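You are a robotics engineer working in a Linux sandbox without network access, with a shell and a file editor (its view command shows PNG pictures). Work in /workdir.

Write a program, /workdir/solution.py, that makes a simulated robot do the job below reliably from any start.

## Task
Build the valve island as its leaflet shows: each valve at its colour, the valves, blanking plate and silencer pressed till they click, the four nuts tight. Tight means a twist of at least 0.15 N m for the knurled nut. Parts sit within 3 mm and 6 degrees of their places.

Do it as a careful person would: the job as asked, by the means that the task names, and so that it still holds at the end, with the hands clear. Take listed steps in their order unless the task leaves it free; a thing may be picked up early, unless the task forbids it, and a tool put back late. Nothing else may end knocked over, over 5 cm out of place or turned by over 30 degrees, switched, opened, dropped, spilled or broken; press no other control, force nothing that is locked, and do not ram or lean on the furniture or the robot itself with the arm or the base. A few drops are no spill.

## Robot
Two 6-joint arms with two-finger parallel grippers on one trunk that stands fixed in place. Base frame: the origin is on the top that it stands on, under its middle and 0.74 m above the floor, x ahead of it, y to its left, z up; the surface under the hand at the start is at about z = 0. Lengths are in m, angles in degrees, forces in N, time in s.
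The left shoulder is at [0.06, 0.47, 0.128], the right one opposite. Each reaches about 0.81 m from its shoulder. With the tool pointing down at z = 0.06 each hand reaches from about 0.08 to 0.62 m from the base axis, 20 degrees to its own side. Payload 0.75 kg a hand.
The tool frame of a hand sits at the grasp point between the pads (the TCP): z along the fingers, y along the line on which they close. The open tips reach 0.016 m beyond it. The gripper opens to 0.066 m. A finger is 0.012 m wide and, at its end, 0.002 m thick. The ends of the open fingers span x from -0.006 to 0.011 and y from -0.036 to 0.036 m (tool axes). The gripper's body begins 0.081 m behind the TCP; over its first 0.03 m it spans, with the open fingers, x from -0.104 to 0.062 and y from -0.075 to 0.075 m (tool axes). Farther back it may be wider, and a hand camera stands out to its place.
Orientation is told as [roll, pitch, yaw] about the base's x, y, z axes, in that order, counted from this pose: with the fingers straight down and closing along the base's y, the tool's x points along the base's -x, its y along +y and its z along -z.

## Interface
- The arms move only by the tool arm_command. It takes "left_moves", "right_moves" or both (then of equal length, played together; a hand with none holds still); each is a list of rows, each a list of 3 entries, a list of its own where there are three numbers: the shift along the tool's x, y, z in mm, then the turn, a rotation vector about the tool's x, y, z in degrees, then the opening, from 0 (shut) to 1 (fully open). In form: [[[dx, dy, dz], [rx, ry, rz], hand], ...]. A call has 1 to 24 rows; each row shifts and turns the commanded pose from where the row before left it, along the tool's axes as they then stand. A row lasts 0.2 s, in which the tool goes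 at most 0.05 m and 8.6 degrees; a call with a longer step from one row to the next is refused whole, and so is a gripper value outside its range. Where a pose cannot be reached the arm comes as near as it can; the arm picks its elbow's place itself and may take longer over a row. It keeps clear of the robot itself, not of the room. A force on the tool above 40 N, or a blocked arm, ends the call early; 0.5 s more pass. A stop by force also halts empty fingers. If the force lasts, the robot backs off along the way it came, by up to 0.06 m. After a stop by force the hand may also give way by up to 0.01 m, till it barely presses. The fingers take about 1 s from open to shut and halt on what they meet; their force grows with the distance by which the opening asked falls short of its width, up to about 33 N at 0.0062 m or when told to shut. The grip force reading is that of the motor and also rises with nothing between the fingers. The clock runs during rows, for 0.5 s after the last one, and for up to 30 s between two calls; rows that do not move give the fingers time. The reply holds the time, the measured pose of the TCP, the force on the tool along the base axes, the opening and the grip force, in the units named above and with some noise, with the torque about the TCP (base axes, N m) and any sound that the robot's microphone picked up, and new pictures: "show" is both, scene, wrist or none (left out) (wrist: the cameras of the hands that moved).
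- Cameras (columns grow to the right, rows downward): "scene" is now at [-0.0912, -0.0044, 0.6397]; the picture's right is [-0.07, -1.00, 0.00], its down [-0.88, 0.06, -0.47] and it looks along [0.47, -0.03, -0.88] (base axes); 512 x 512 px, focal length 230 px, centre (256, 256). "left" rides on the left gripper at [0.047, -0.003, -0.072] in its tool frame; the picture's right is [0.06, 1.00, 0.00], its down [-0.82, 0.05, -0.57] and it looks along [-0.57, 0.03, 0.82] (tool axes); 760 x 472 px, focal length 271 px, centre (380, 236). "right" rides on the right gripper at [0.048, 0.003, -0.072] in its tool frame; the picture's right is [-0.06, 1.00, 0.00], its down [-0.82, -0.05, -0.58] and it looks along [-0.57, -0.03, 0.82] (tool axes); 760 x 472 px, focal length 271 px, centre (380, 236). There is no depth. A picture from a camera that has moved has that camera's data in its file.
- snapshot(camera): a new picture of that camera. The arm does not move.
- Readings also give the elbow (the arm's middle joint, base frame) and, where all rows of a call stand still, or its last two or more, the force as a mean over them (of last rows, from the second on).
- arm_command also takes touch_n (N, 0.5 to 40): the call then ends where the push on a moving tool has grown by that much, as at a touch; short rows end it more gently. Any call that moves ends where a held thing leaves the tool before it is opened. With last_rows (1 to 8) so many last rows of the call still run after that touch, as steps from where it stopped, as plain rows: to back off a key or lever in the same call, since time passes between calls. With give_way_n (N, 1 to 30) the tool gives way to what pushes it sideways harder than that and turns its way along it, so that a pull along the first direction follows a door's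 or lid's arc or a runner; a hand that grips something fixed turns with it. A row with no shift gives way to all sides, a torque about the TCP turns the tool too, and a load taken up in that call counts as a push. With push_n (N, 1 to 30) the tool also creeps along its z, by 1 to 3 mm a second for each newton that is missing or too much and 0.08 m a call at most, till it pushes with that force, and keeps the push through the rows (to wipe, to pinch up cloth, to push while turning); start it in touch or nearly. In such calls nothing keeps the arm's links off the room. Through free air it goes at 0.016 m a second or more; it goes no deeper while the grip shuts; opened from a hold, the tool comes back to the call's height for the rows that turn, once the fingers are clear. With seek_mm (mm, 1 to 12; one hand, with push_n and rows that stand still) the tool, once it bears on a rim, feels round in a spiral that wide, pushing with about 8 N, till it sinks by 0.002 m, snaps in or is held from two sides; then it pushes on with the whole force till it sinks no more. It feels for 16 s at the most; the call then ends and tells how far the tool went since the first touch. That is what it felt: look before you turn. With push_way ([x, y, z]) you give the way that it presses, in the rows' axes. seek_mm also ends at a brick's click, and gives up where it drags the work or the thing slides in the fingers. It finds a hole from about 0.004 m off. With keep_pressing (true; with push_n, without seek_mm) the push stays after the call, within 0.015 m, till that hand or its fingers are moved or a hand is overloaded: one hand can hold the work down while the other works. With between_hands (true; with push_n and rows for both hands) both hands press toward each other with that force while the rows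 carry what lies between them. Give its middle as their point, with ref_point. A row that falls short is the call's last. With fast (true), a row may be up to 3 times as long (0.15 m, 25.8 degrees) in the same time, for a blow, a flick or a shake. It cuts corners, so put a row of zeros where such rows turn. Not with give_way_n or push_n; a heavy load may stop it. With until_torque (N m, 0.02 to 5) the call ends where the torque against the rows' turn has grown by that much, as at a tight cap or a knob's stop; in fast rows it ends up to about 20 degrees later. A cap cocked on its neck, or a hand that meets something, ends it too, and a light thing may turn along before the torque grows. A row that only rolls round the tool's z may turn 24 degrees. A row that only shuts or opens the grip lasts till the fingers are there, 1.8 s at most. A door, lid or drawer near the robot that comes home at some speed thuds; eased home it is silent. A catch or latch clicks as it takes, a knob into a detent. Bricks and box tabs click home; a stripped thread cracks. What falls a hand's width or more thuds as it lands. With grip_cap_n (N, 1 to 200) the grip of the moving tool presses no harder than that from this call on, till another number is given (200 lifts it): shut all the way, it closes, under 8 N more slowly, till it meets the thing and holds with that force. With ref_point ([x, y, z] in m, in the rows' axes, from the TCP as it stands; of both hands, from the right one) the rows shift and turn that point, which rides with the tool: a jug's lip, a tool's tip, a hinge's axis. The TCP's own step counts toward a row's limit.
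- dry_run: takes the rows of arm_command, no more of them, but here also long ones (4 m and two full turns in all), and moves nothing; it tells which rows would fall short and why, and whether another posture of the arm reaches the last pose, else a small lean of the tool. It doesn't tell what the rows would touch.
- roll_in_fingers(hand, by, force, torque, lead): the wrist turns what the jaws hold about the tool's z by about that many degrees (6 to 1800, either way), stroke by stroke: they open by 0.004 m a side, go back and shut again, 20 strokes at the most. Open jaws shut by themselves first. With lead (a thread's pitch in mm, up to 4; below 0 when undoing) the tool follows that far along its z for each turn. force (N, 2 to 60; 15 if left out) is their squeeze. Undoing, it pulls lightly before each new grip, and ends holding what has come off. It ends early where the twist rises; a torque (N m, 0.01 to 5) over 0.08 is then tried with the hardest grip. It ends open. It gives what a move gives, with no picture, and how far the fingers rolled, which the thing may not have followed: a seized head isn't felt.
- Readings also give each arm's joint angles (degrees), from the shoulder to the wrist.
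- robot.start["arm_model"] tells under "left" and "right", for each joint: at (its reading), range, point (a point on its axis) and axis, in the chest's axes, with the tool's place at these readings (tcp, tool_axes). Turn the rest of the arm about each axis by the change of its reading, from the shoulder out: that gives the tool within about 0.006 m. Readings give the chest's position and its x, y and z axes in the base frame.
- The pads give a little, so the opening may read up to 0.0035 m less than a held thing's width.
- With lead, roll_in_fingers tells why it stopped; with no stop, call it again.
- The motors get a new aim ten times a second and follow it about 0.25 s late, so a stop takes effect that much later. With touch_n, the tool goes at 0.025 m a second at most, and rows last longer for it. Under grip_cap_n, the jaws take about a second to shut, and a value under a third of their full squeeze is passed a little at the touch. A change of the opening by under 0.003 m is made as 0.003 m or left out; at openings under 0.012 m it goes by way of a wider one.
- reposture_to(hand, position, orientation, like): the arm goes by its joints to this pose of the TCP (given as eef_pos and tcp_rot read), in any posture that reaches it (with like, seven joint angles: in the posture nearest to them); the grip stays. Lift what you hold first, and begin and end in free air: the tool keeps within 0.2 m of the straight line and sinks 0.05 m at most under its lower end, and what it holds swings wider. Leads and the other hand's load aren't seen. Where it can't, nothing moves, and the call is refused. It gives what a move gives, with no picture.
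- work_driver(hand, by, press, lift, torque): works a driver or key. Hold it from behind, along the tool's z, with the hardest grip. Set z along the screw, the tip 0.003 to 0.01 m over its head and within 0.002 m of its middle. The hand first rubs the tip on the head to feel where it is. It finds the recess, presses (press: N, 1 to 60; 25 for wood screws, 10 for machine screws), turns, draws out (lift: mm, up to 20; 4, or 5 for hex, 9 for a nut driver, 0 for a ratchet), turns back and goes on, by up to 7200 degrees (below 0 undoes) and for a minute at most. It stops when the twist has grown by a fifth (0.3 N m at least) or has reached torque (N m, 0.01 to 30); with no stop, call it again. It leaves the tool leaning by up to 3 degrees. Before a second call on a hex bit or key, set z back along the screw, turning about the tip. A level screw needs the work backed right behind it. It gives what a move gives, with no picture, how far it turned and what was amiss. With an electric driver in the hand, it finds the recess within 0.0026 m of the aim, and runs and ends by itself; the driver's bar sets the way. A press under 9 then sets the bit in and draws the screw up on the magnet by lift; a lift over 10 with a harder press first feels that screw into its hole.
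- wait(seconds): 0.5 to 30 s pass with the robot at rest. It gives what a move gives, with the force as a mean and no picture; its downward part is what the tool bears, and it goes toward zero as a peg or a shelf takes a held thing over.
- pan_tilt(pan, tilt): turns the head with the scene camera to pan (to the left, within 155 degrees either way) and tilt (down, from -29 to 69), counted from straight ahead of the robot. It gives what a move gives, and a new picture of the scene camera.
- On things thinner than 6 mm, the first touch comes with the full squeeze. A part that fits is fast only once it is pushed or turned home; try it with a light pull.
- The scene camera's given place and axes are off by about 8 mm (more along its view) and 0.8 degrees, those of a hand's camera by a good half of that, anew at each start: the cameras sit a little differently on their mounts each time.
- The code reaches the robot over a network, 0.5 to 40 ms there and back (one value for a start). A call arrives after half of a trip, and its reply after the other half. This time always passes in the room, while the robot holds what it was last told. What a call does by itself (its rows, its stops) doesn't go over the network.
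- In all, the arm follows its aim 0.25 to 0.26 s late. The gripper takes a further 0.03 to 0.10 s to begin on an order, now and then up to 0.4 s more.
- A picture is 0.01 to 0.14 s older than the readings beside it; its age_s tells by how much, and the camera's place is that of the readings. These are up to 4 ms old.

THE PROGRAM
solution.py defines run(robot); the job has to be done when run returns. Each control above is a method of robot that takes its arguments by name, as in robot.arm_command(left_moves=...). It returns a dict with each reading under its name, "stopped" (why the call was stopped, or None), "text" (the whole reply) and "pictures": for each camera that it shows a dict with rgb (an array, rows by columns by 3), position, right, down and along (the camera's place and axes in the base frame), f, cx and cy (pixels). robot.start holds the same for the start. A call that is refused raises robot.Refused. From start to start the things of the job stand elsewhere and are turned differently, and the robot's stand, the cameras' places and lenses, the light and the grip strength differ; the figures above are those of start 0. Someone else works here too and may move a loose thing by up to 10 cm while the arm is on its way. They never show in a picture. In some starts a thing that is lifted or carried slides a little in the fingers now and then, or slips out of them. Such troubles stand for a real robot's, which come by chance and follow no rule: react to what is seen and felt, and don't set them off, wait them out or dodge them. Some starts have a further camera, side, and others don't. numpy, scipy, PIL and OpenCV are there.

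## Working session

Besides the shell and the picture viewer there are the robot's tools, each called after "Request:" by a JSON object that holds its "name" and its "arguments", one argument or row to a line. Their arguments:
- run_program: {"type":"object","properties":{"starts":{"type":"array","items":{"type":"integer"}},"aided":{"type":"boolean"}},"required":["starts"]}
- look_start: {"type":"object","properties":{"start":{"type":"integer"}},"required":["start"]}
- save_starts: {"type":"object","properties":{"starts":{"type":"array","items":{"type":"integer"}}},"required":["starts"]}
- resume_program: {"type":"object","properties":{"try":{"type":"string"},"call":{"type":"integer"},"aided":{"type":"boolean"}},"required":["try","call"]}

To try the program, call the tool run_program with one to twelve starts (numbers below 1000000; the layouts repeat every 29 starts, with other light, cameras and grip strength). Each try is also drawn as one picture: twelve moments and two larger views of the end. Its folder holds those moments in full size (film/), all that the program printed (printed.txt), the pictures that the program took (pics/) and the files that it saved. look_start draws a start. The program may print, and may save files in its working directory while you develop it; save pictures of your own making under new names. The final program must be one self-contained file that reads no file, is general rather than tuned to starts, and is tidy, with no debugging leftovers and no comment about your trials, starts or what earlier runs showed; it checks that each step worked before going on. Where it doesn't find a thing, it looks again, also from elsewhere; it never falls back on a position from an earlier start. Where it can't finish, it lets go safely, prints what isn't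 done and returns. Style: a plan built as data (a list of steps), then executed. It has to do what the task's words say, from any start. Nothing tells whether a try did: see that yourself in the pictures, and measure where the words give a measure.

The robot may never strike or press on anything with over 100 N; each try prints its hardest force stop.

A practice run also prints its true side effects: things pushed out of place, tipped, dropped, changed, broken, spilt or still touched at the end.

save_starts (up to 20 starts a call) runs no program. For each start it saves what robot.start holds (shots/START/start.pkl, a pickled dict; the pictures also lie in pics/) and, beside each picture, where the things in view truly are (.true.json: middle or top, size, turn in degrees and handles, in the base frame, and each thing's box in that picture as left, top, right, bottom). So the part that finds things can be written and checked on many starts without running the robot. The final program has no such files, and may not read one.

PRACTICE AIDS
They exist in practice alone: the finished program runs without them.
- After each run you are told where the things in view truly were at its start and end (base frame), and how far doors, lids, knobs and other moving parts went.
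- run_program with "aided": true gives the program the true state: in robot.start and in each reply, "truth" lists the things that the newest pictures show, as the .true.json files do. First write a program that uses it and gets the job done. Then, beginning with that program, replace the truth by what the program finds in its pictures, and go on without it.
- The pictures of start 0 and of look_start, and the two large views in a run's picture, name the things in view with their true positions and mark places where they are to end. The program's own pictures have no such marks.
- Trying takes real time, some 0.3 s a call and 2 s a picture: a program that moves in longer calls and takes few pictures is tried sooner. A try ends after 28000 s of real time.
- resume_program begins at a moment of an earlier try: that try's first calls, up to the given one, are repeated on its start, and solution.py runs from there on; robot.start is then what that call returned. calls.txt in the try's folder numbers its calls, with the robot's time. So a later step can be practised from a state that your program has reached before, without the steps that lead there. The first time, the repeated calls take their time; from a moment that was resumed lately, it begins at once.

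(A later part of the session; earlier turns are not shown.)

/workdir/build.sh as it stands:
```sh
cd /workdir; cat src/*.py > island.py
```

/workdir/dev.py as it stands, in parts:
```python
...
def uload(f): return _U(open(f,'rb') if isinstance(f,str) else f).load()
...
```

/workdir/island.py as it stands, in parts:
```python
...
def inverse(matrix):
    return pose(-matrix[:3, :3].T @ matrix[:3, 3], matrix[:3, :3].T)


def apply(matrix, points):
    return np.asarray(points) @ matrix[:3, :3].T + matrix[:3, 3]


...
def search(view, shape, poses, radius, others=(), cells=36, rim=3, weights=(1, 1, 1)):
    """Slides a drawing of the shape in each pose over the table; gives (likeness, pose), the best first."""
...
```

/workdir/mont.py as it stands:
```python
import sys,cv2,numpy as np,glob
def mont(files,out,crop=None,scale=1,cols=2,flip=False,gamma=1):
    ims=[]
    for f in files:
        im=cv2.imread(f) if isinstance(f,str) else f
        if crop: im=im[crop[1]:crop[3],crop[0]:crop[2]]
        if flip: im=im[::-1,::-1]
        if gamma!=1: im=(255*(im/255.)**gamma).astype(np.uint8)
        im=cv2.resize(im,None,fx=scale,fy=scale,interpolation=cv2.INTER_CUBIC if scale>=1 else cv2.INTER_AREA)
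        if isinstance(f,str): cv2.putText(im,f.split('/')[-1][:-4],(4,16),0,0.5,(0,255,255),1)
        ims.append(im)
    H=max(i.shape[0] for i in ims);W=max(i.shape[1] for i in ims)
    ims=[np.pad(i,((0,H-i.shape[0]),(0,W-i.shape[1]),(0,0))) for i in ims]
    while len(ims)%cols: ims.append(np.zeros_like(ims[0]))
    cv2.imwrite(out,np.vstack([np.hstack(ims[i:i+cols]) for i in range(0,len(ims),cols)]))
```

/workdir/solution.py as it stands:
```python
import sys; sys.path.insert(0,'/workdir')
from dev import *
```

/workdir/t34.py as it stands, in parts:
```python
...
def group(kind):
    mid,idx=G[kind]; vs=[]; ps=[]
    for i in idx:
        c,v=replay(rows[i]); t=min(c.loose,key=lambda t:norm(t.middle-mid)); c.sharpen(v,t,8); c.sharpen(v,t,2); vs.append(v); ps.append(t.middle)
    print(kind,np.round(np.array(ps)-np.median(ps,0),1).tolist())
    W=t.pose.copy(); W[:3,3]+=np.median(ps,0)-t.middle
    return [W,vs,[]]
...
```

```bash
cd /workdir && cat > t105.py <<'E'
from dev import *
import re
n=0
for f in sorted(glob.glob('runs/0[3-6]*/out.txt')):
    run=os.path.dirname(f)
    if not os.path.exists(run+'/ready.pkl'): continue
    n+=1
    try: M=uload(run+'/ready.pkl').manifold
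    except Exception as e: continue
    kind=None
    for l in open(f):
        if l.startswith('move'): kind=l.split('[')[0][5:]; to=l.strip().endswith('None')
        if 'left the tool' in l and l.lstrip().startswith('!'):
            p=np.array(eval(re.search(r'\(\[(.*?)\]',l).group(1))); q=apply(inverse(M),p)
            print(run[5:],kind,'seat' if to else 'stop',re.search(r'row (\d+)',l).group(1),q.round(),'OVER' if abs(q[0])<170 and abs(q[1])<55 else '')
print(n,'runs')
E
python t105.py
```

```text
039_start4 nut  seat 7 [-27.  89. 126.] 
039_start4 nut  seat 7 [-30.  85. 126.] 
039_start6 nut  seat 4 [ -3.  11. 118.] OVER
039_start6 nut  seat 3 [ 33.  19. 129.] OVER
044_start6 green valve  stop 8 [ -43. -168.   95.] 
045_start12 coil  seat 4 [ -93. -126.  148.] 
045_start9 blue valve  seat 9 [143.  41. 121.] OVER
045_start9 nut  stop 6 [254. -82.  44.] 
046_start12 coil  seat 6 [ -85. -103.  164.] 
046_start12 coil  seat 4 [-172. -114.  152.] 
046_start12 nut  seat 5 [-162.  140.  110.] 
046_start15 blue valve  seat 5 [ 108. -149.  122.] 
050_start61 red valve  seat 5 [  27. -134.  123.] 
050_start61 red valve  seat 5 [  48. -143.  126.] 
050_start63 blanking plate  seat 6 [ 28. 214.  46.] 
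051_start71 nut  seat 6 [-309.   28.  129.] 
051_start71 nut  seat 16 [-117.   16.  146.] OVER
056_start79 nut  seat 6 [-243.   72.   45.] 
056_start81 green valve  seat 5 [-158.   82.  164.] 
056_start81 yellow valve  stop 16 [-285. -217.   93.] Traceback (most recent call last):
  File "/workdir/t105.py", line 15, in <module>
    print(run[5:],kind,'seat' if to else 'stop',re.search(r'row (\d+)',l).group(1),q.round(),'OVER' if abs(q[0])<170 and abs(q[1])<55 else '')
                                                ^^^^^^^^^^^^^^^^^^^^^^^^^^^^^^^
AttributeError: 'NoneType' object has no attribute 'group'
```

```bash
cd /workdir && sed -i "s/re.search(r'row (\\\\d+)',l).group(1),//" t105.py && python t105.py | tail -14; for r in 039_start6 045_start9 051_start71; do echo "== $r"; sh show.sh $r "left the tool" 400 | grep -A7 "! .*left the tool" | cut -c1-170 | head -24; done
```

```text
056_start87 nut  seat [ -1.  20. 120.] OVER
056_start87 nut  seat [ -6.  25. 122.] OVER
056_start87 nut  seat [ -1.  20. 120.] OVER
056_start87 nut  seat [ -1.  21. 119.] OVER
056_start87 nut  seat [ -2.  20. 120.] OVER
056_start87 nut  seat [ -9.  23. 121.] OVER
056_start87 nut  seat [ -5.  23. 123.] OVER
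058_start92 coil  seat [108. 163. 133.] 
059_start105 blanking plate  seat [ 19. -77. 113.] 
059_start106 red valve  seat [-130. -129.  134.] 
062_start109 green valve  stop [-147. -133.   82.] 
062_start109 blanking plate  seat [249.  68. 144.] 
062_start109 coil  seat [220. -95.  51.] 
66 runs
== 039_start6
#175 ! 1728.5 | stopped in row 4 (left hand): the held thing left the tool ([386.6, 25.5, 117.6], [-2.9, 2.5, -0.8], 0.0)
 strokes 5.39/0.04
TROUBLE yellow nut the fingers don't hold the nut as they should
#177 identify [513 207 0] nut [514 212 7] [1 7.1] 0.95
move nut [514 212 7] left 4.4 23 lean 15 [445 250 0]
#179 near 0.91 [-0.2 -0.1 -0.1 0 0 0]
#180 gripped 0.8 65 [1.4 -0.2 0.4 0.1 0 0]
#181 held 0.95 82 [0 0 -0.2 0 0 0]
--
 ! 2771.0 | stopped in row 3 (right hand): the held thing left the tool ([391.3, -11.1, 128.8], [-3.4, -6.7, -2.7], 0.0)
TROUBLE blue nut the fingers don't hold the nut as they should
#263 identify [316 106 0] red valve [347 124 30] [0 0.1] 0.32
#264 identify [64 -2 0] blanking plate [50 6 15] [0 0] 0.24
#266 identify [446 -48 0] silencer [461 -86 9] [0 0.1] 0.06
#270 identify [534 166 0] red valve [563 162 36] [0 6.7] 0.28
#272 identify [258 140 0] yellow valve [296 162 30] [0 -0.2] 0.01
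 identify [448 80 0] green valve [464 125 36] [0 5.7] 0.12
== 045_start9
#65 ! 539.5 | stopped in row 9 (right hand): the held thing left the tool ([284.0, 27.1, 121.4], [3.5, 6.7, 1.8], 0.0)
TROUBLE blue valve the right arm was stopped in row 9 (right hand): the held thing left the tool
#66 manifold 0.86 0.88 [333 -113]
#67 identify [314 72 0] blue valve [316 74 15] [1 8.7] 0.69
 identify [308 128 0] nut [310 129 7] [1 7.4] 0.95
move blue valve [316 74 15] left 27.6 60 lean 30 [220 100 0]
#69 near 0.73 [0.2 -0.1 0 0.2 0 0.1]
#70 gripped 0.73 185 [-0.2 -2 0.1 0.1 0.6 0.3]
--
 ! 1215.8 | stopped in row 6 (left hand): the held thing left the tool ([400.3, 145.3, 44.5], [-2.4, 2.3, -0.6], 0.0)
TROUBLE green nut the fingers don't hold the nut as they should
#144 manifold 0.83 0.84 [333 -113]
#145 identify [426 152 0] nut [424 153 11] [1 6.4] 0.83
 identify [384 20 0] yellow valve [366 18 36] [0 0.3] 0.31
#146 identify [458 324 0] nut [459 326 7] [1 7.1] 0.96
 identify [529 385 0] nut [533 390 7] [1 6.8] 0.91
move nut [459 326 7] left 6.7 23 lean 0 [220 75 0]
== 051_start71
#111 ! 892.9 | stopped in row 6 (left hand): the held thing left the tool ([368.5, 212.4, 129.0], [-2.3, 1.3, -1.8], 0.0)
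TROUBLE red nut the left arm was stopped in row 6 (left hand): the held thing left the tool
#112 manifold 0.81 0.89 [348 -98]
#113 identify [510 306 0] nut [511 311 7] [1 7] 0.97
#114 identify [336 138 0] nut [335 142 7] [1 6.9] 0.96
move nut [335 142 7] left 0.0 23 lean 0 None
#116 near 0.9 [-0.1 -0.1 0.1 0 0.1 0]
#117 gripped 0.88 86 [-0.2 0.1 0.5 -0.4 0 0]
 ! 938.9 | stopped in row 16 (left hand): the held thing left the tool ([361.4, 19.8, 146.0], [1.6, -1.4, 1.4], 0.0)
TROUBLE red nut the left arm was stopped in row 16 (left hand): the held thing left the tool
#118 manifold 0.81 0.88 [348 -98]
#119 identify [510 306 0] nut [512 311 7] [1 6.9] 0.89
#120 identify [372 154 0] nut [372 158 7] [1 6.7] 0.96
move nut [512 311 7] left 0.0 23 lean 0 None
#122 near 0.89 [0 0 0.1 -0.1 0 0]
#123 gripped 0.91 91 [-0.9 0 -0.1 -0.2 0.1 0]
```

```bash
cd /workdir && cp -r src src_063 && sh build.sh && python strip.py solution.py && python -c "import ast,sys; ast.parse(open('solution.py').read()); import solution" && wc -l solution.py && grep -n "log(\|hook(\|# dev\|open(\|pickle\|truth\|import " solution.py; diff final_053.py solution.py | grep '^[<>]' | cut -c1-140 | head -150
```

```text
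2124 lines; 0 over 120
2123 solution.py
7:import functools
8:import itertools
9:import math
10:from collections import namedtuple
12:import cv2
13:import numpy as np
14:from scipy.optimize import least_squares
15:from scipy.spatial.transform import Rotation
439:        return np.stack([np.log(total), 2.5 * (colour[..., 0] - colour[..., 1]) / total,
688:    light = np.log(np.maximum(view.colours(view.pixels(apply(face, spokes)), 0.5).sum(2), 0) + 30).T
1281:            return sure, math.log(max(gain.sum(), 1)) + thing.quality - 0.2 * thing.lies_oddly
<         """How far each point is from the boxes round the solids."""
>         """How far each point is from the rods, and from the boxes round the other solids."""
>         rods = self.bulky & (self.radii > 0)
>         gaps[:, rods[self.bulky], 0] = norm(points[:, None, :2] - self.centres[rods, :2]) - self.radii[rods]
>         gaps[:, rods[self.bulky], 1] = -1e3
> PINS = [(0, -20), (7, 20)]  # from the middle of a station
<         solids += [rod(x + dx, y, 3, (TOP, TOP + PIN_HEIGHT), "steel", False) for dx, y in ((0, -20), (7, 20))]
>         solids += [rod(x + dx, y, 3, (TOP, TOP + PIN_HEIGHT), "steel", False) for dx, y in PINS]
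>                              *(rod(x, y, 3.2, decal(-0.05), "hole") for x, y in PINS),
<     clarity = np.minimum(norm(rise) / ((before + after).mean(2) / 2 + 25), 0.5) * ((rise * edges.change).sum(2) >= 0)
>     clarity = np.minimum(norm(rise) / ((before + after).mean(2) / 2 + 25), 0.5) * agrees(rise, edges.change)
> def agrees(rise, change):
>     """Whether a step in colour is the one expected: on the whole, or else in hue, which glare and shade leave alone."""
>     hue = change - change.mean(-1, keepdims=True)
>     return ((rise * change).sum(-1) >= 0) | ((rise * hue).sum(-1) > 3 * norm(rise))
> 
> 
<     size = norm(rise) * ((rise * change[:, None]).sum(2) >= 0)
>     size = norm(rise) * agrees(rise, change[:, None])
<     green = opened(usable & (norm(contrast(colours * MAT / mat)[..., 1:]) < 0.17), 9)
>     green = opened(usable & (norm(contrast(colours * MAT / mat) * [0.25, 1, 1]) < 0.18), 9)
>             self.aim = self.read + lag(self.read, self.way)
<                   *(box((-150, 0), (y - 100, y + 100), (0, 60), "black") for y in (-470, 470)),
<                   *(box((-150, 160), (y - 100, y + 100), (0, 25), "black") for y in (-470, 470)),
<                   *(rod(60, y, 75, (0, 170), "black") for y in (-470, 470)),
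>                   *(box((-150, 0), (y - 65, y + 65), (0, 80), "black") for y in (-470, 470)),
>                   *(rod(60, y, radius, (0, z), "black") for y in (-470, 470) for radius, z in ((106, 25), (80, 170))),
<                  "blanking plate": [turn(Z, 180), self.flip], "silencer": [pose(Z * 75) @ turn(Y, 180)]}
>                  "blanking plate": [turn(Z, 180), self.flip, self.flip @ turn(Z, 180)],
>                  "silencer": [pose(Z * 75) @ turn(Y, 180)]}
<     **{kind: [((0, 0, 22), X, 30, 0, True), ((0, STEM_Y, 48), Y, 9, 3, False), ((0, 0, 20), Y, 60, 6, False)]
<        for kind in VALVES},
>     **{kind: [((0, 0, 22), X, 30, 0, True), ((0, STEM_Y, 48), Y, 9, 3, False), ((0, 0, 20), Y, 60, 6, False),
>               ((0, -14, 20.5), Z, 41, 6, False)] for kind in VALVES},
< def gap_to_own_foot(arm, tools):
<     """How far the hand in these poses is from the room round the arm's foot that the robot keeps it out of."""
> def gap_to_feet(arm, tools):
>     """How far the hand in these poses is from the room round the arm's foot and the mast's that it is kept out of."""
<     beside = np.hypot(x - arm.shoulder[0, 3], y - arm.shoulder[1, 3]) - 114
>     beside = np.minimum(np.hypot(x - arm.shoulder[0, 3], y - arm.shoulder[1, 3]) - 114, np.hypot(x, y) - 54)
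<     hemmed = (np.maximum(15 - gap_to_own_foot(arm, tools), 0) / 3.5) ** 2
>     hemmed = (np.maximum(15 - gap_to_feet(arm, tools), 0) / 3.5) ** 2
<     cost = (lean / 25) ** 2 + lean / 15 + np.maximum(12 - room, 0) / 4 + hemmed + 8 * failed ** 2
>     stretched = np.maximum(12 - room, 0) / 4 + np.maximum(3.5 - room, 0) ** 2
>     cost = (lean / 25) ** 2 + lean / 15 + stretched + hemmed + 8 * failed ** 2
>         """The cheapest arm and grip that have room at this pose, and their cost."""
<                 return keys[index]
<         return None
>                 return keys[index], costs[index]
>         return None, np.inf
>     best, least = None, np.inf
<         if np.isinf(total[i, j]):
>         if total[i, j] >= least - 3:
<         key = first_clear(put_keys, put[:, i, j], poses[i, j])
<         if key and (not ends or first_clear(take_keys, take[:, i, j], poses[i, j])):
<             return Way(total[i, j], key[0], options[key[1]], starts[key][1], poses[i, j])
<     return None
>         key, cost = first_clear(put_keys, put[:, i, j], poses[i, j])
>         cost += detour[i] + (first_clear(take_keys, take[:, i, j], poses[i, j])[1] if key and ends else 0)
>         if cost < least:
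>             best, least = Way(cost, key[0], options[key[1]], starts[key][1], poses[i, j]), cost
>     return best
<         for _ in range(16):
>         for count in range(16):
>             elif count > 4:
>                 way.arm.failures.append(way.start @ way.grip.pose)
<         seat = seats[np.argmin(strain(arm, tools, step.depth + 12) + 50 * np.array(cramped))]
>         costs = np.minimum(strain(arm, tools, step.depth + 12), 500 - slack(backward(arm.shoulder, tools)))
>         seat = seats[np.argmin(costs + 50 * np.array(cramped))]
<     def is_askew(self, coil, allowed):
<         """Whether the first picture of a coil, and then most of them, show it turned by more than is allowed."""
>     def skew(self, coil):
>         """By how many degrees a coil is turned, going by most pictures of it; one that is well in line will do."""
<         return first is not None and abs(first) > allowed and abs(np.median([first, *sightings])) > allowed
>             return 0.0
>         return first if abs(first) < 1.8 else np.median([first, *sightings])
<     def square_up(self, coil):
<         """Turns a coil into line with its valve by closing the fingers on its sides."""
>     def square_up(self, coil, skew):
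>         """Grips a coil that is turned by so many degrees, and turns it into line with its valve."""
<         tool, self.width = seat @ options[number].pose, options[number].width
<         self.come_to(arm, tool, best_opening(arm, tool, self.width, self.bodies()))
>         grip, self.width = options[number].pose, options[number].width
>         opening = best_opening(arm, seat @ grip, self.width, self.bodies())
>         seat = self.come_to(arm, seat @ turn(Z, skew) @ grip, opening) @ pose(coil.seat)
>         arm.glide(seat @ turn(Z, -skew) @ inverse(seat) @ arm.tool)
<         for _ in range(3):
<             if not self.is_askew(coil, 2.5):
>         for allowed in (2, 2.5, 3, 3.5):
>             skew = self.skew(coil)
>             if abs(skew) < allowed:
<             self.square_up(coil)
>             self.square_up(coil, skew)
<         self.screw_tight(step)
<         for allowed in (3.5, 4, 5):
<             if not self.is_askew(coil, allowed):
>         for allowed in (3, 3.5, 4, 4.5):
>             self.screw_tight(step)
>             if abs(self.skew(coil)) < allowed:
<             self.square_up(coil)
<             self.screw_tight(step)
>             self.align(coil)
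>         self.screw_tight(step)
<         """Takes an upright hand to a nut; gives its seat, and the least and the most angle of the last joint there."""
>         """Takes an upright hand to a nut; gives the least and the most angle that the last joint can take there."""
<         return seat, rooms[self.holder][0][0], rooms[self.holder][-1][0]
>         return rooms[self.holder][0][0], rooms[self.holder][-1][0]
<     def grip_nut(self, step, seat, wrist):
<         """Turns the open hand over the nut till its last joint has that angle, centres it and grips; gives the seat."""
>     def grip_nut(self, step, wrist):
>         """Turns the open hand over the nut till its last joint has that angle, centres it and grips."""
<         seat = self.look_at_nut(step, seat)
>         seat = self.look_at_nut(step)
<         return seat
<         seat, least, most = self.come_to_nut(step)
>         least, most = self.come_to_nut(step)
<             seat = self.grip_nut(step, seat, least)
>             self.grip_nut(step, least)
<                 seat = self.look_at_nut(step, seat)
>                 self.look_at_nut(step)
<         seat, least, most = self.come_to_nut(step)
<         self.grip_nut(step, seat, most)
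>         least, most = self.come_to_nut(step)
>         self.grip_nut(step, most)
<     def look_at_nut(self, step, seat):
>     def look_at_nut(self, step):
<         view, others, shape = self.holder.view(), [self.island_without(step)], SHAPES["nut"]
>         view, shape = self.holder.view(), SHAPES["nut"]
>         island = self.look_at_island(view)
>         seat, others = island @ pose(step.seat), [self.island_without(step)._replace(pose=island)]
>         edges = visible_edges(view, Body(shape, pose(Z * self.nut_height(step)) @ seat), others, faint=True)
>         rough = sweep(view, seat, edges, seat, np.arange(-2, 12, 0.5)[:, None] * Z, Z, [0])
>         on_stem = fit(view, Body(shape, rough), [0.05, 0.05, 3, 0.1, 0.1, 0.1], (3, 2), others, traced=edges)
>         height = (on_stem.pose - seat)[2, 3]
>         if on_stem.quality > 0.4 and height > self.nut_height(step) + 3.5:
>             self.turns[step] = max(step.rest - height, 0) / PITCH
<         edges = visible_edges(view, Body(shape, above @ seat), others, faint=True)
<         rough = sweep(view, above @ seat, edges, seat, lattice(4, 0.5, X, Y), Z, [0])
>         rough = sweep(view, above @ seat, edges, seat, lattice(3, 0.5, X, Y), Z, [0])
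<         free = fit(view, Body(shape, nut.pose), [4, 4, 6, 0.1, 0.1, 0.1], (4, 3, 2), others, traced=edges)
<         if (free.pose - nut.pose)[2, 3] > 4 and self.turns[step] > 3:
<             self.turns[step] = max(step.rest - (free.pose - seat)[2, 3], 0) / PITCH
<             nut, above = free, pose(Z * (free.pose - seat)[2, 3])
< # seat: the part's place on the manifold; depth: how far above it the part begins to engage; rest: how far above it
< # the part stops without force; lean: how far the hand may lean there; presses: the forces to try before letting go;
< # finish: what makes the part fast; after: the step that it stands on.
< Step = namedtuple("Step", "name kind seat depth rest lean presses finish after")
> # stage: the leaflet's number for the step; seat: the part's place on the manifold; depth: how far above it the part
> # begins to engage; rest: how far above it the part stops without force; lean: how far the hand may lean there;
> # presses: the forces to try before letting go; finish: what makes the part fast; after: the step that it stands on.
```

```bash
cd /workdir && cp solution.py final_063.py && md5sum solution.py
```

```text
f98a28f95a4fe71b5d4bd1c039ea22ba  solution.py
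```

Request:
{"name": "run_program", "arguments": {
  "starts": [115,116,117,118,119,120,121,122]
}}

```text
start 115: the program ran to its end; ended at 1592 s after 1068 calls; force stops 1, the hardest at 40 N; side effects: none; picture: runs/063_start115/film.png
truly, at the start (base frame, m): valve manifold middle [0.317, 0.012, 0.025], turned -2.0 degrees; solenoid coil middle [0.257, -0.124, 0.014], turned 128.0 degrees; solenoid coil middle [0.443, -0.396, 0.014], turned 114.0 degrees; solenoid coil middle [0.271, -0.466, 0.014], turned -175.0 degrees; solenoid coil middle [0.385, -0.304, 0.014], turned -167.0 degrees; red valve middle [0.112, 0.122, 0.015], turned 134.0 degrees; knurled nut middle [0.448, 0.15, 0.007], turned 126.0 degrees; green valve middle [0.22, 0.132, 0.015], turned 32.0 degrees; knurled nut middle [0.479, 0.225, 0.007], turned -175.0 degrees; yellow valve middle [0.167, 0.312, 0.015], turned 56.0 degrees; knurled nut middle [0.398, 0.2, 0.007], turned -79.0 degrees; blue valve middle [0.22, 0.232, 0.036], turned -77.0 degrees; knurled nut middle [0.444, 0.361, 0.007], turned 137.0 degrees; silencer middle [0.455, -0.458, 0.009], turned -24.0 degrees; blanking plate middle [0.325, -0.166, 0.01], turned 156.0 degrees; valve island leaflet middle [0.622, -0.172, 0.133], turned -85.0 degrees
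truly, at the end (base frame, m): valve manifold middle [0.317, 0.012, 0.025], turned -2.0 degrees; solenoid coil middle [0.308, 0.036, 0.08], turned -3.0 degrees; solenoid coil middle [0.356, 0.034, 0.08], turned -2.0 degrees; solenoid coil middle [0.213, 0.039, 0.08], turned -2.0 degrees; solenoid coil middle [0.261, 0.036, 0.08], turned -2.0 degrees; red valve middle [0.212, 0.018, 0.07], turned -2.0 degrees; knurled nut middle [0.356, 0.028, 0.101], turned 137.0 degrees; green valve middle [0.26, 0.017, 0.07], turned -3.0 degrees; knurled nut middle [0.212, 0.032, 0.101], turned 169.0 degrees; yellow valve middle [0.308, 0.015, 0.07], turned -2.0 degrees; knurled nut middle [0.308, 0.029, 0.101], turned -62.0 degrees; blue valve middle [0.356, 0.014, 0.07], turned -2.0 degrees; knurled nut middle [0.261, 0.031, 0.101], turned 141.0 degrees; silencer middle [0.454, 0.019, 0.063], turned -88.0 degrees; blanking plate middle [0.404, 0.012, 0.044], turned -1.0 degrees; silencer holder middle [0.38, -0.405, 0.009], turned -90.0 degrees

start 116: the program ran to its end; ended at 1647 s after 1081 calls; force stops 0; side effects: none; picture: runs/063_start116/film.png
truly, at the start (base frame, m): valve manifold middle [0.229, -0.027, 0.025], turned -172.0 degrees; solenoid coil middle [0.213, -0.478, 0.014], turned 73.0 degrees; solenoid coil middle [0.3, -0.512, 0.014], turned -150.0 degrees; solenoid coil middle [0.256, -0.204, 0.014], turned 29.0 degrees; solenoid coil middle [0.2, -0.353, 0.014], turned -40.0 degrees; red valve middle [0.131, 0.273, 0.015], turned 29.0 degrees; knurled nut middle [0.392, 0.125, 0.007], turned -115.0 degrees; green valve middle [0.24, 0.111, 0.015], turned 142.0 degrees; knurled nut middle [0.573, 0.143, 0.007], turned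 -13.0 degrees; yellow valve middle [0.24, 0.356, 0.015], turned -88.0 degrees; knurled nut middle [0.388, 0.264, 0.007], turned 11.0 degrees; blue valve middle [0.324, 0.168, 0.036], turned -129.0 degrees; knurled nut middle [0.433, 0.224, 0.007], turned 160.0 degrees; silencer middle [0.448, -0.433, 0.009], turned -82.0 degrees; blanking plate middle [0.32, -0.338, 0.01], turned 14.0 degrees; valve island leaflet middle [0.601, -0.124, 0.133], turned -104.0 degrees
truly, at the end (base frame, m): valve manifold middle [0.229, -0.027, 0.025], turned -172.0 degrees; solenoid coil middle [0.195, -0.055, 0.08], turned -171.0 degrees; solenoid coil middle [0.336, -0.034, 0.08], turned -172.0 degrees; solenoid coil middle [0.289, -0.042, 0.08], turned -173.0 degrees; solenoid coil middle [0.242, -0.048, 0.08], turned -173.0 degrees; red valve middle [0.334, -0.015, 0.07], turned -172.0 degrees; knurled nut middle [0.336, -0.029, 0.101], turned 56.0 degrees; green valve middle [0.286, -0.022, 0.07], turned -171.0 degrees; knurled nut middle [0.193, -0.05, 0.101], turned -78.0 degrees; yellow valve middle [0.239, -0.029, 0.07], turned -172.0 degrees; knurled nut middle [0.288, -0.036, 0.101], turned 168.0 degrees; blue valve middle [0.191, -0.036, 0.07], turned -172.0 degrees; knurled nut middle [0.241, -0.043, 0.101], turned 24.0 degrees; silencer middle [0.096, -0.058, 0.063], turned -55.0 degrees; blanking plate middle [0.144, -0.043, 0.044], turned -172.0 degrees; silencer holder middle [0.38, -0.405, 0.009], turned -90.0 degrees

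start 117: the program ran to its end; ended at 2515 s after 1513 calls; force stops 0; side effects: none; picture: runs/063_start117/film.png
truly, at the start (base frame, m): valve manifold middle [0.185, -0.215, 0.025], turned 113.0 degrees; solenoid coil middle [0.356, -0.165, 0.014], turned -81.0 degrees; solenoid coil middle [0.468, -0.172, 0.014], turned -6.0 degrees; solenoid coil middle [0.377, -0.32, 0.014], turned -164.0 degrees; solenoid coil middle [0.242, -0.457, 0.014], turned -10.0 degrees; red valve middle [0.318, 0.309, 0.036], turned -109.0 degrees; knurled nut middle [0.172, 0.134, 0.007], turned -73.0 degrees; green valve middle [0.341, 0.068, 0.015], turned -167.0 degrees; knurled nut middle [0.43, 0.117, 0.007], turned 94.0 degrees; yellow valve middle [0.189, 0.341, 0.015], turned 57.0 degrees; knurled nut middle [0.32, 0.147, 0.007], turned -75.0 degrees; blue valve middle [0.061, 0.145, 0.015], turned -21.0 degrees; knurled nut middle [0.447, 0.411, 0.007], turned 77.0 degrees; silencer middle [0.443, -0.411, 0.009], turned -79.0 degrees; blanking plate middle [0.432, -0.254, 0.01], turned -78.0 degrees; valve island leaflet middle [0.627, -0.054, 0.133], turned -92.0 degrees
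truly, at the end (base frame, m): valve manifold middle [0.185, -0.215, 0.025], turned 113.0 degrees; solenoid coil middle [0.206, -0.322, 0.08], turned 113.0 degrees; solenoid coil middle [0.167, -0.233, 0.08], turned 112.0 degrees; solenoid coil middle [0.187, -0.278, 0.08], turned 113.0 degrees; solenoid coil middle [0.149, -0.188, 0.08], turned 112.0 degrees; red valve middle [0.224, -0.313, 0.07], turned 113.0 degrees; knurled nut middle [0.212, -0.319, 0.101], turned 19.0 degrees; green valve middle [0.205, -0.269, 0.07], turned 113.0 degrees; knurled nut middle [0.173, -0.231, 0.101], turned -148.0 degrees; yellow valve middle [0.186, -0.225, 0.07], turned 113.0 degrees; knurled nut middle [0.192, -0.275, 0.101], turned 29.0 degrees; blue valve middle [0.167, -0.181, 0.07], turned 113.0 degrees; knurled nut middle [0.638, 0.373, 0.012], turned 86.0 degrees; silencer middle [0.121, -0.095, 0.063], turned -151.0 degrees; blanking plate middle [0.148, -0.137, 0.044], turned 113.0 degrees; silencer holder middle [0.38, -0.405, 0.009], turned -90.0 degrees
blue nut: the left arm was stopped in row 5 (left hand): the held thing left the tool; the commanded pose is now the measured one
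blue nut: no nut is to be found
blue nut: no nut is to be found
blue nut: no nut is to be found
blue nut: no nut is to be found
blue nut: no nut is to be found
blue nut: no nut is to be found
blue nut: no nut is to be found
Not done: blue nut

start 118: the program ran to its end; ended at 2958 s after 1565 calls; force stops 1, the hardest at 43 N; side effects: none; picture: runs/063_start118/film.png
truly, at the start (base frame, m): valve manifold middle [0.284, -0.087, 0.025], turned 63.0 degrees; solenoid coil middle [0.094, -0.213, 0.014], turned -74.0 degrees; solenoid coil middle [0.248, -0.452, 0.014], turned -136.0 degrees; solenoid coil middle [0.204, -0.319, 0.014], turned 88.0 degrees; solenoid coil middle [0.273, -0.304, 0.014], turned -27.0 degrees; red valve middle [0.177, 0.233, 0.036], turned -85.0 degrees; knurled nut middle [0.48, 0.084, 0.007], turned 142.0 degrees; green valve middle [0.243, 0.116, 0.036], turned -110.0 degrees; knurled nut middle [0.413, 0.119, 0.007], turned -1.0 degrees; yellow valve middle [0.233, 0.374, 0.015], turned 118.0 degrees; knurled nut middle [0.449, 0.209, 0.007], turned -164.0 degrees; blue valve middle [0.325, 0.15, 0.036], turned -98.0 degrees; knurled nut middle [0.417, 0.285, 0.007], turned 36.0 degrees; silencer middle [0.485, -0.399, 0.009], turned -31.0 degrees; blanking plate middle [0.352, -0.298, 0.01], turned -69.0 degrees; valve island leaflet middle [0.635, -0.136, 0.133], turned -88.0 degrees
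truly, at the end (base frame, m): valve manifold middle [0.283, -0.087, 0.025], turned 63.0 degrees; solenoid coil middle [0.216, -0.171, 0.08], turned 63.0 degrees; solenoid coil middle [0.281, -0.042, 0.08], turned 63.0 degrees; solenoid coil middle [0.237, -0.128, 0.08], turned 63.0 degrees; solenoid coil middle [0.259, -0.085, 0.08], turned 63.0 degrees; red valve middle [0.234, -0.18, 0.07], turned 64.0 degrees; knurled nut middle [0.243, -0.131, 0.101], turned 153.0 degrees; green valve middle [0.255, -0.137, 0.07], turned 63.0 degrees; knurled nut middle [0.221, -0.174, 0.101], turned 71.0 degrees; yellow valve middle [0.277, -0.094, 0.07], turned 64.0 degrees; knurled nut middle [0.264, -0.088, 0.101], turned -127.0 degrees; blue valve middle [0.298, -0.051, 0.07], turned 63.0 degrees; knurled nut middle [0.285, -0.045, 0.101], turned 45.0 degrees; silencer middle [0.335, 0.04, 0.064], turned -139.0 degrees; blanking plate middle [0.319, -0.008, 0.044], turned 64.0 degrees; silencer holder middle [0.38, -0.405, 0.009], turned -90.0 degrees
silencer: the silencer goes down too far
silencer: no silencer is to be found
silencer: no silencer is to be found
silencer: no silencer is to be found
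silencer: no silencer is to be found
silencer: no silencer is to be found
silencer: no silencer is to be found
silencer: no silencer is to be found
Not done: silencer

start 119: the program ran to its end; ended at 1644 s after 1070 calls; force stops 0; side effects: none; picture: runs/063_start119/film.png
truly, at the start (base frame, m): valve manifold middle [0.238, -0.103, 0.025], turned -169.0 degrees; solenoid coil middle [0.306, -0.471, 0.014], turned 19.0 degrees; solenoid coil middle [0.385, -0.499, 0.014], turned 50.0 degrees; solenoid coil middle [0.191, -0.34, 0.014], turned -165.0 degrees; solenoid coil middle [0.447, -0.267, 0.014], turned -80.0 degrees; red valve middle [0.31, 0.271, 0.015], turned -123.0 degrees; knurled nut middle [0.418, 0.041, 0.007], turned 151.0 degrees; green valve middle [0.271, 0.08, 0.015], turned -32.0 degrees; knurled nut middle [0.266, 0.161, 0.007], turned 119.0 degrees; yellow valve middle [0.185, 0.362, 0.015], turned 13.0 degrees; knurled nut middle [0.478, 0.146, 0.007], turned 3.0 degrees; blue valve middle [0.188, 0.183, 0.015], turned 13.0 degrees; knurled nut middle [0.439, 0.206, 0.007], turned -71.0 degrees; silencer middle [0.287, -0.262, 0.009], turned -54.0 degrees; blanking plate middle [0.319, -0.336, 0.01], turned -93.0 degrees; valve island leaflet middle [0.6, -0.148, 0.133], turned -86.0 degrees
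truly, at the end (base frame, m): valve manifold middle [0.237, -0.103, 0.025], turned -169.0 degrees; solenoid coil middle [0.298, -0.115, 0.08], turned -170.0 degrees; solenoid coil middle [0.346, -0.105, 0.08], turned -169.0 degrees; solenoid coil middle [0.251, -0.124, 0.08], turned -169.0 degrees; solenoid coil middle [0.204, -0.132, 0.08], turned -170.0 degrees; red valve middle [0.342, -0.086, 0.07], turned -169.0 degrees; knurled nut middle [0.344, -0.1, 0.101], turned -12.0 degrees; green valve middle [0.294, -0.095, 0.07], turned -169.0 degrees; knurled nut middle [0.297, -0.109, 0.101], turned -53.0 degrees; yellow valve middle [0.247, -0.104, 0.07], turned -169.0 degrees; knurled nut middle [0.25, -0.118, 0.101], turned 77.0 degrees; blue valve middle [0.2, -0.113, 0.07], turned -169.0 degrees; knurled nut middle [0.203, -0.127, 0.101], turned -38.0 degrees; silencer middle [0.106, -0.14, 0.063], turned -79.0 degrees; blanking plate middle [0.153, -0.122, 0.045], turned -169.0 degrees; silencer holder middle [0.38, -0.405, 0.009], turned -90.0 degrees

start 120: the program ran to its end; ended at 1948 s after 1268 calls; force stops 2, the hardest at 43 N; side effects: none; picture: runs/063_start120/film.png
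truly, at the start (base frame, m): valve manifold middle [0.317, -0.107, 0.025], turned 97.0 degrees; solenoid coil middle [0.422, -0.141, 0.014], turned -167.0 degrees; solenoid coil middle [0.438, -0.484, 0.014], turned 53.0 degrees; solenoid coil middle [0.191, -0.337, 0.014], turned -52.0 degrees; solenoid coil middle [0.25, -0.444, 0.014], turned -111.0 degrees; red valve middle [0.273, 0.262, 0.015], turned 26.0 degrees; knurled nut middle [0.245, 0.122, 0.007], turned 143.0 degrees; green valve middle [0.124, 0.081, 0.015], turned -44.0 degrees; knurled nut middle [0.235, 0.177, 0.007], turned 92.0 degrees; yellow valve middle [0.199, 0.366, 0.015], turned -54.0 degrees; knurled nut middle [0.374, 0.208, 0.007], turned 71.0 degrees; blue valve middle [0.158, 0.221, 0.015], turned -177.0 degrees; knurled nut middle [0.484, 0.379, 0.007], turned -106.0 degrees; silencer middle [0.435, -0.342, 0.009], turned -16.0 degrees; blanking plate middle [0.28, -0.336, 0.01], turned -11.0 degrees; valve island leaflet middle [0.622, -0.079, 0.133], turned -80.0 degrees
truly, at the end (base frame, m): valve manifold middle [0.316, -0.106, 0.025], turned 97.0 degrees; solenoid coil middle [0.3, -0.166, 0.08], turned 97.0 degrees; solenoid coil middle [0.295, -0.118, 0.08], turned 97.0 degrees; solenoid coil middle [0.306, -0.213, 0.08], turned 97.0 degrees; solenoid coil middle [0.288, -0.071, 0.08], turned 97.0 degrees; red valve middle [0.327, -0.211, 0.07], turned 97.0 degrees; knurled nut middle [0.313, -0.213, 0.101], turned -136.0 degrees; green valve middle [0.321, -0.164, 0.07], turned 97.0 degrees; knurled nut middle [0.307, -0.165, 0.101], turned -154.0 degrees; yellow valve middle [0.315, -0.116, 0.07], turned 97.0 degrees; knurled nut middle [0.301, -0.118, 0.101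], turned 155.0 degrees; blue valve middle [0.309, -0.068, 0.07], turned 97.0 degrees; knurled nut middle [0.295, -0.07, 0.101], turned -57.0 degrees; silencer middle [0.288, 0.028, 0.063], turned -173.0 degrees; blanking plate middle [0.303, -0.021, 0.044], turned 97.0 degrees; silencer holder middle [0.38, -0.405, 0.009], turned -90.0 degrees

start 121: the program ran to its end; ended at 1903 s after 1261 calls; force stops 1, the hardest at 41 N; side effects: none; picture: runs/063_start121/film.png
truly, at the start (base frame, m): valve manifold middle [0.299, -0.015, 0.025], turned -137.0 degrees; solenoid coil middle [0.316, -0.243, 0.014], turned -173.0 degrees; solenoid coil middle [0.275, -0.322, 0.014], turned 83.0 degrees; solenoid coil middle [0.091, -0.237, 0.014], turned -39.0 degrees; solenoid coil middle [0.218, -0.267, 0.014], turned 169.0 degrees; red valve middle [0.199, 0.374, 0.015], turned -48.0 degrees; knurled nut middle [0.425, 0.181, 0.007], turned 154.0 degrees; green valve middle [0.164, 0.238, 0.015], turned 89.0 degrees; knurled nut middle [0.473, 0.261, 0.007], turned 153.0 degrees; yellow valve middle [0.33, 0.415, 0.015], turned 136.0 degrees; knurled nut middle [0.565, 0.34, 0.007], turned 45.0 degrees; blue valve middle [0.293, 0.212, 0.015], turned 17.0 degrees; knurled nut middle [0.432, 0.46, 0.007], turned -140.0 degrees; silencer middle [0.275, -0.426, 0.009], turned 118.0 degrees; blanking plate middle [0.42, -0.198, 0.01], turned 114.0 degrees; valve island leaflet middle [0.628, 0.005, 0.133], turned -83.0 degrees
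truly, at the end (base frame, m): valve manifold middle [0.298, -0.015, 0.025], turned -137.0 degrees; solenoid coil middle [0.321, -0.025, 0.08], turned -136.0 degrees; solenoid coil middle [0.356, 0.006, 0.08], turned -137.0 degrees; solenoid coil middle [0.391, 0.039, 0.08], turned -139.0 degrees; solenoid coil middle [0.286, -0.057, 0.08], turned -137.0 degrees; red valve middle [0.378, 0.054, 0.07], turned -137.0 degrees; knurled nut middle [0.317, -0.021, 0.101], turned 125.0 degrees; green valve middle [0.343, 0.022, 0.07], turned -137.0 degrees; knurled nut middle [0.388, 0.044, 0.101], turned 42.0 degrees; yellow valve middle [0.307, -0.011, 0.07], turned -137.0 degrees; knurled nut middle [0.281, -0.053, 0.101], turned -72.0 degrees; blue valve middle [0.272, -0.043, 0.07], turned -138.0 degrees; knurled nut middle [0.352, 0.011, 0.101], turned 106.0 degrees; silencer middle [0.205, -0.115, 0.063], turned -48.0 degrees; blanking plate middle [0.237, -0.076, 0.044], turned -137.0 degrees; silencer holder middle [0.38, -0.305, 0.009], turned -90.0 degrees

start 122: the program ran to its end; ended at 1875 s after 1223 calls; force stops 0; side effects: none; picture: runs/063_start122/film.png
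truly, at the start (base frame, m): valve manifold middle [0.374, 0.029, 0.025], turned -96.0 degrees; solenoid coil middle [0.211, -0.034, 0.014], turned -95.0 degrees; solenoid coil middle [0.131, -0.158, 0.014], turned -66.0 degrees; solenoid coil middle [0.158, -0.3, 0.014], turned 180.0 degrees; solenoid coil middle [0.464, -0.312, 0.014], turned -156.0 degrees; red valve middle [0.289, 0.348, 0.036], turned -90.0 degrees; knurled nut middle [0.514, 0.213, 0.007], turned -92.0 degrees; green valve middle [0.197, 0.083, 0.015], turned -78.0 degrees; knurled nut middle [0.233, 0.291, 0.007], turned -4.0 degrees; yellow valve middle [0.242, 0.438, 0.015], turned 2.0 degrees; knurled nut middle [0.452, 0.413, 0.007], turned -75.0 degrees; blue valve middle [0.137, 0.294, 0.015], turned -65.0 degrees; knurled nut middle [0.421, 0.517, 0.007], turned 134.0 degrees; silencer middle [0.23, -0.334, 0.009], turned -84.0 degrees; blanking plate middle [0.209, -0.199, 0.01], turned -132.0 degrees; silencer holder middle [0.38, -0.305, 0.009], turned -90.0 degrees
truly, at the end (base frame, m): valve manifold middle [0.374, 0.029, 0.025], turned -96.0 degrees; solenoid coil middle [0.408, 0.132, 0.08], turned 84.0 degrees; solenoid coil middle [0.403, 0.084, 0.08], turned -96.0 degrees; solenoid coil middle [0.398, 0.036, 0.08], turned -96.0 degrees; solenoid coil middle [0.394, -0.012, 0.08], turned -95.0 degrees; red valve middle [0.388, 0.133, 0.07], turned -96.0 degrees; knurled nut middle [0.387, -0.011, 0.101], turned -8.0 degrees; green valve middle [0.383, 0.086, 0.07], turned -97.0 degrees; knurled nut middle [0.392, 0.036, 0.101], turned -110.0 degrees; yellow valve middle [0.378, 0.038, 0.07], turned -95.0 degrees; knurled nut middle [0.397, 0.084, 0.101], turned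 -150.0 degrees; blue valve middle [0.373, -0.01, 0.07], turned -96.0 degrees; knurled nut middle [0.402, 0.132, 0.101], turned 52.0 degrees; silencer middle [0.372, -0.108, 0.063], turned 119.0 degrees; blanking plate middle [0.369, -0.058, 0.044], turned -96.0 degrees; silencer holder middle [0.38, -0.305, 0.009], turned -90.0 degrees
red coil: the left arm was stopped in row 6 (left hand): the held thing left the tool; the commanded pose is now the measured one
blue coil: the fingers don't hold the coil as they should
red nut: the fingers don't hold the nut as they should
```

```bash
cd /workdir && ls && wc -l src/*.py && ls runs | tail -30
```

```text
__pycache__
base.py
build.sh
cands0.pkl
cands1.pkl
closeviews.pkl
dev.py
e1.py
feat.pkl
final_053.py
final_063.py
final_try.py
from.sh
full.sh
good.pkl
isl.py
island.py
kin.py
last.py
mast.pkl
metro.pkl
mkset.py
mont.py
o1.txt
o2.txt
o_059_start103.pkl
o_059_start99.pkl
out.txt
pics
plan.py
plot.py
pres0.pkl
pres1.pkl
refine.py
runs
set.pkl
shots
show.sh
sight.pkl
solution.py
src
src_043
src_044
src_046
src_052
src_058
src_062
src_063
start0
strip.py
sub.py
t1.py
t10.py
t100.py
t101.py
t102.py
t103.py
t104.py
t105.py
t11.py
t12.py
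t13.py
t14.py
t15.py
t16.py
t17.py
t18.py
t19.py
t2.py
t20.py
t21.py
t22.py
t23.py
t24.py
t25.py
t26.py
t27.py
t28.py
t29.py
t3.py
t30.py
t31.py
t32.py
t33.py
t34.py
t35.py
t36.py
t37.py
t38.py
t4.py
t40.py
t41.py
t42.py
t43.py
t44.py
t45.py
t46.py
t47.py
t48.py
t49.py
t5.py
t50.py
t51.py
t52.py
t53.py
t54.py
t55.py
t56.py
t57.py
t58.py
t59.py
t6.py
t60.py
t61.py
t62.py
t63.py
t64.py
t65.py
t66.py
t67.py
t68.py
t69.py
t7.py
t70.py
t71.py
t72.py
t73.py
t74.py
t75.py
t76.py
t77.py
t78.py
t79.py
t8.py
t80.py
t81.py
t82.py
t83.py
t84.py
t85.py
t86.py
t87.py
t88.py
t89.py
t9.py
t90.new
t90.out
t90.py
t91.py
t92.py
t93.py
t94.py
t95.py
t96.py
t97.py
t98.py
t99.py
v
wide.pkl
wide0.pkl
   137 src/a_geometry.py
   221 src/b_shapes.py
   355 src/c_vision.py
   254 src/d_arm.py
    97 src/e_room.py
   299 src/f_cell.py
   154 src/g_grips.py
   214 src/h_work.py
   366 src/i_mount.py
    61 src/j_run.py
    25 src/z_log.py
  2183 total
058_start95
058_start96
058_start97
058_start98
059_start100
059_start101
059_start102
059_start103
059_start104
059_start105
059_start106
059_start99
060_start105
061_start94
062_start107
062_start108
062_start109
062_start110
062_start111
062_start112
062_start113
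062_start114
063_start115
063_start116
063_start117
063_start118
063_start119
063_start120
063_start121
063_start122
```

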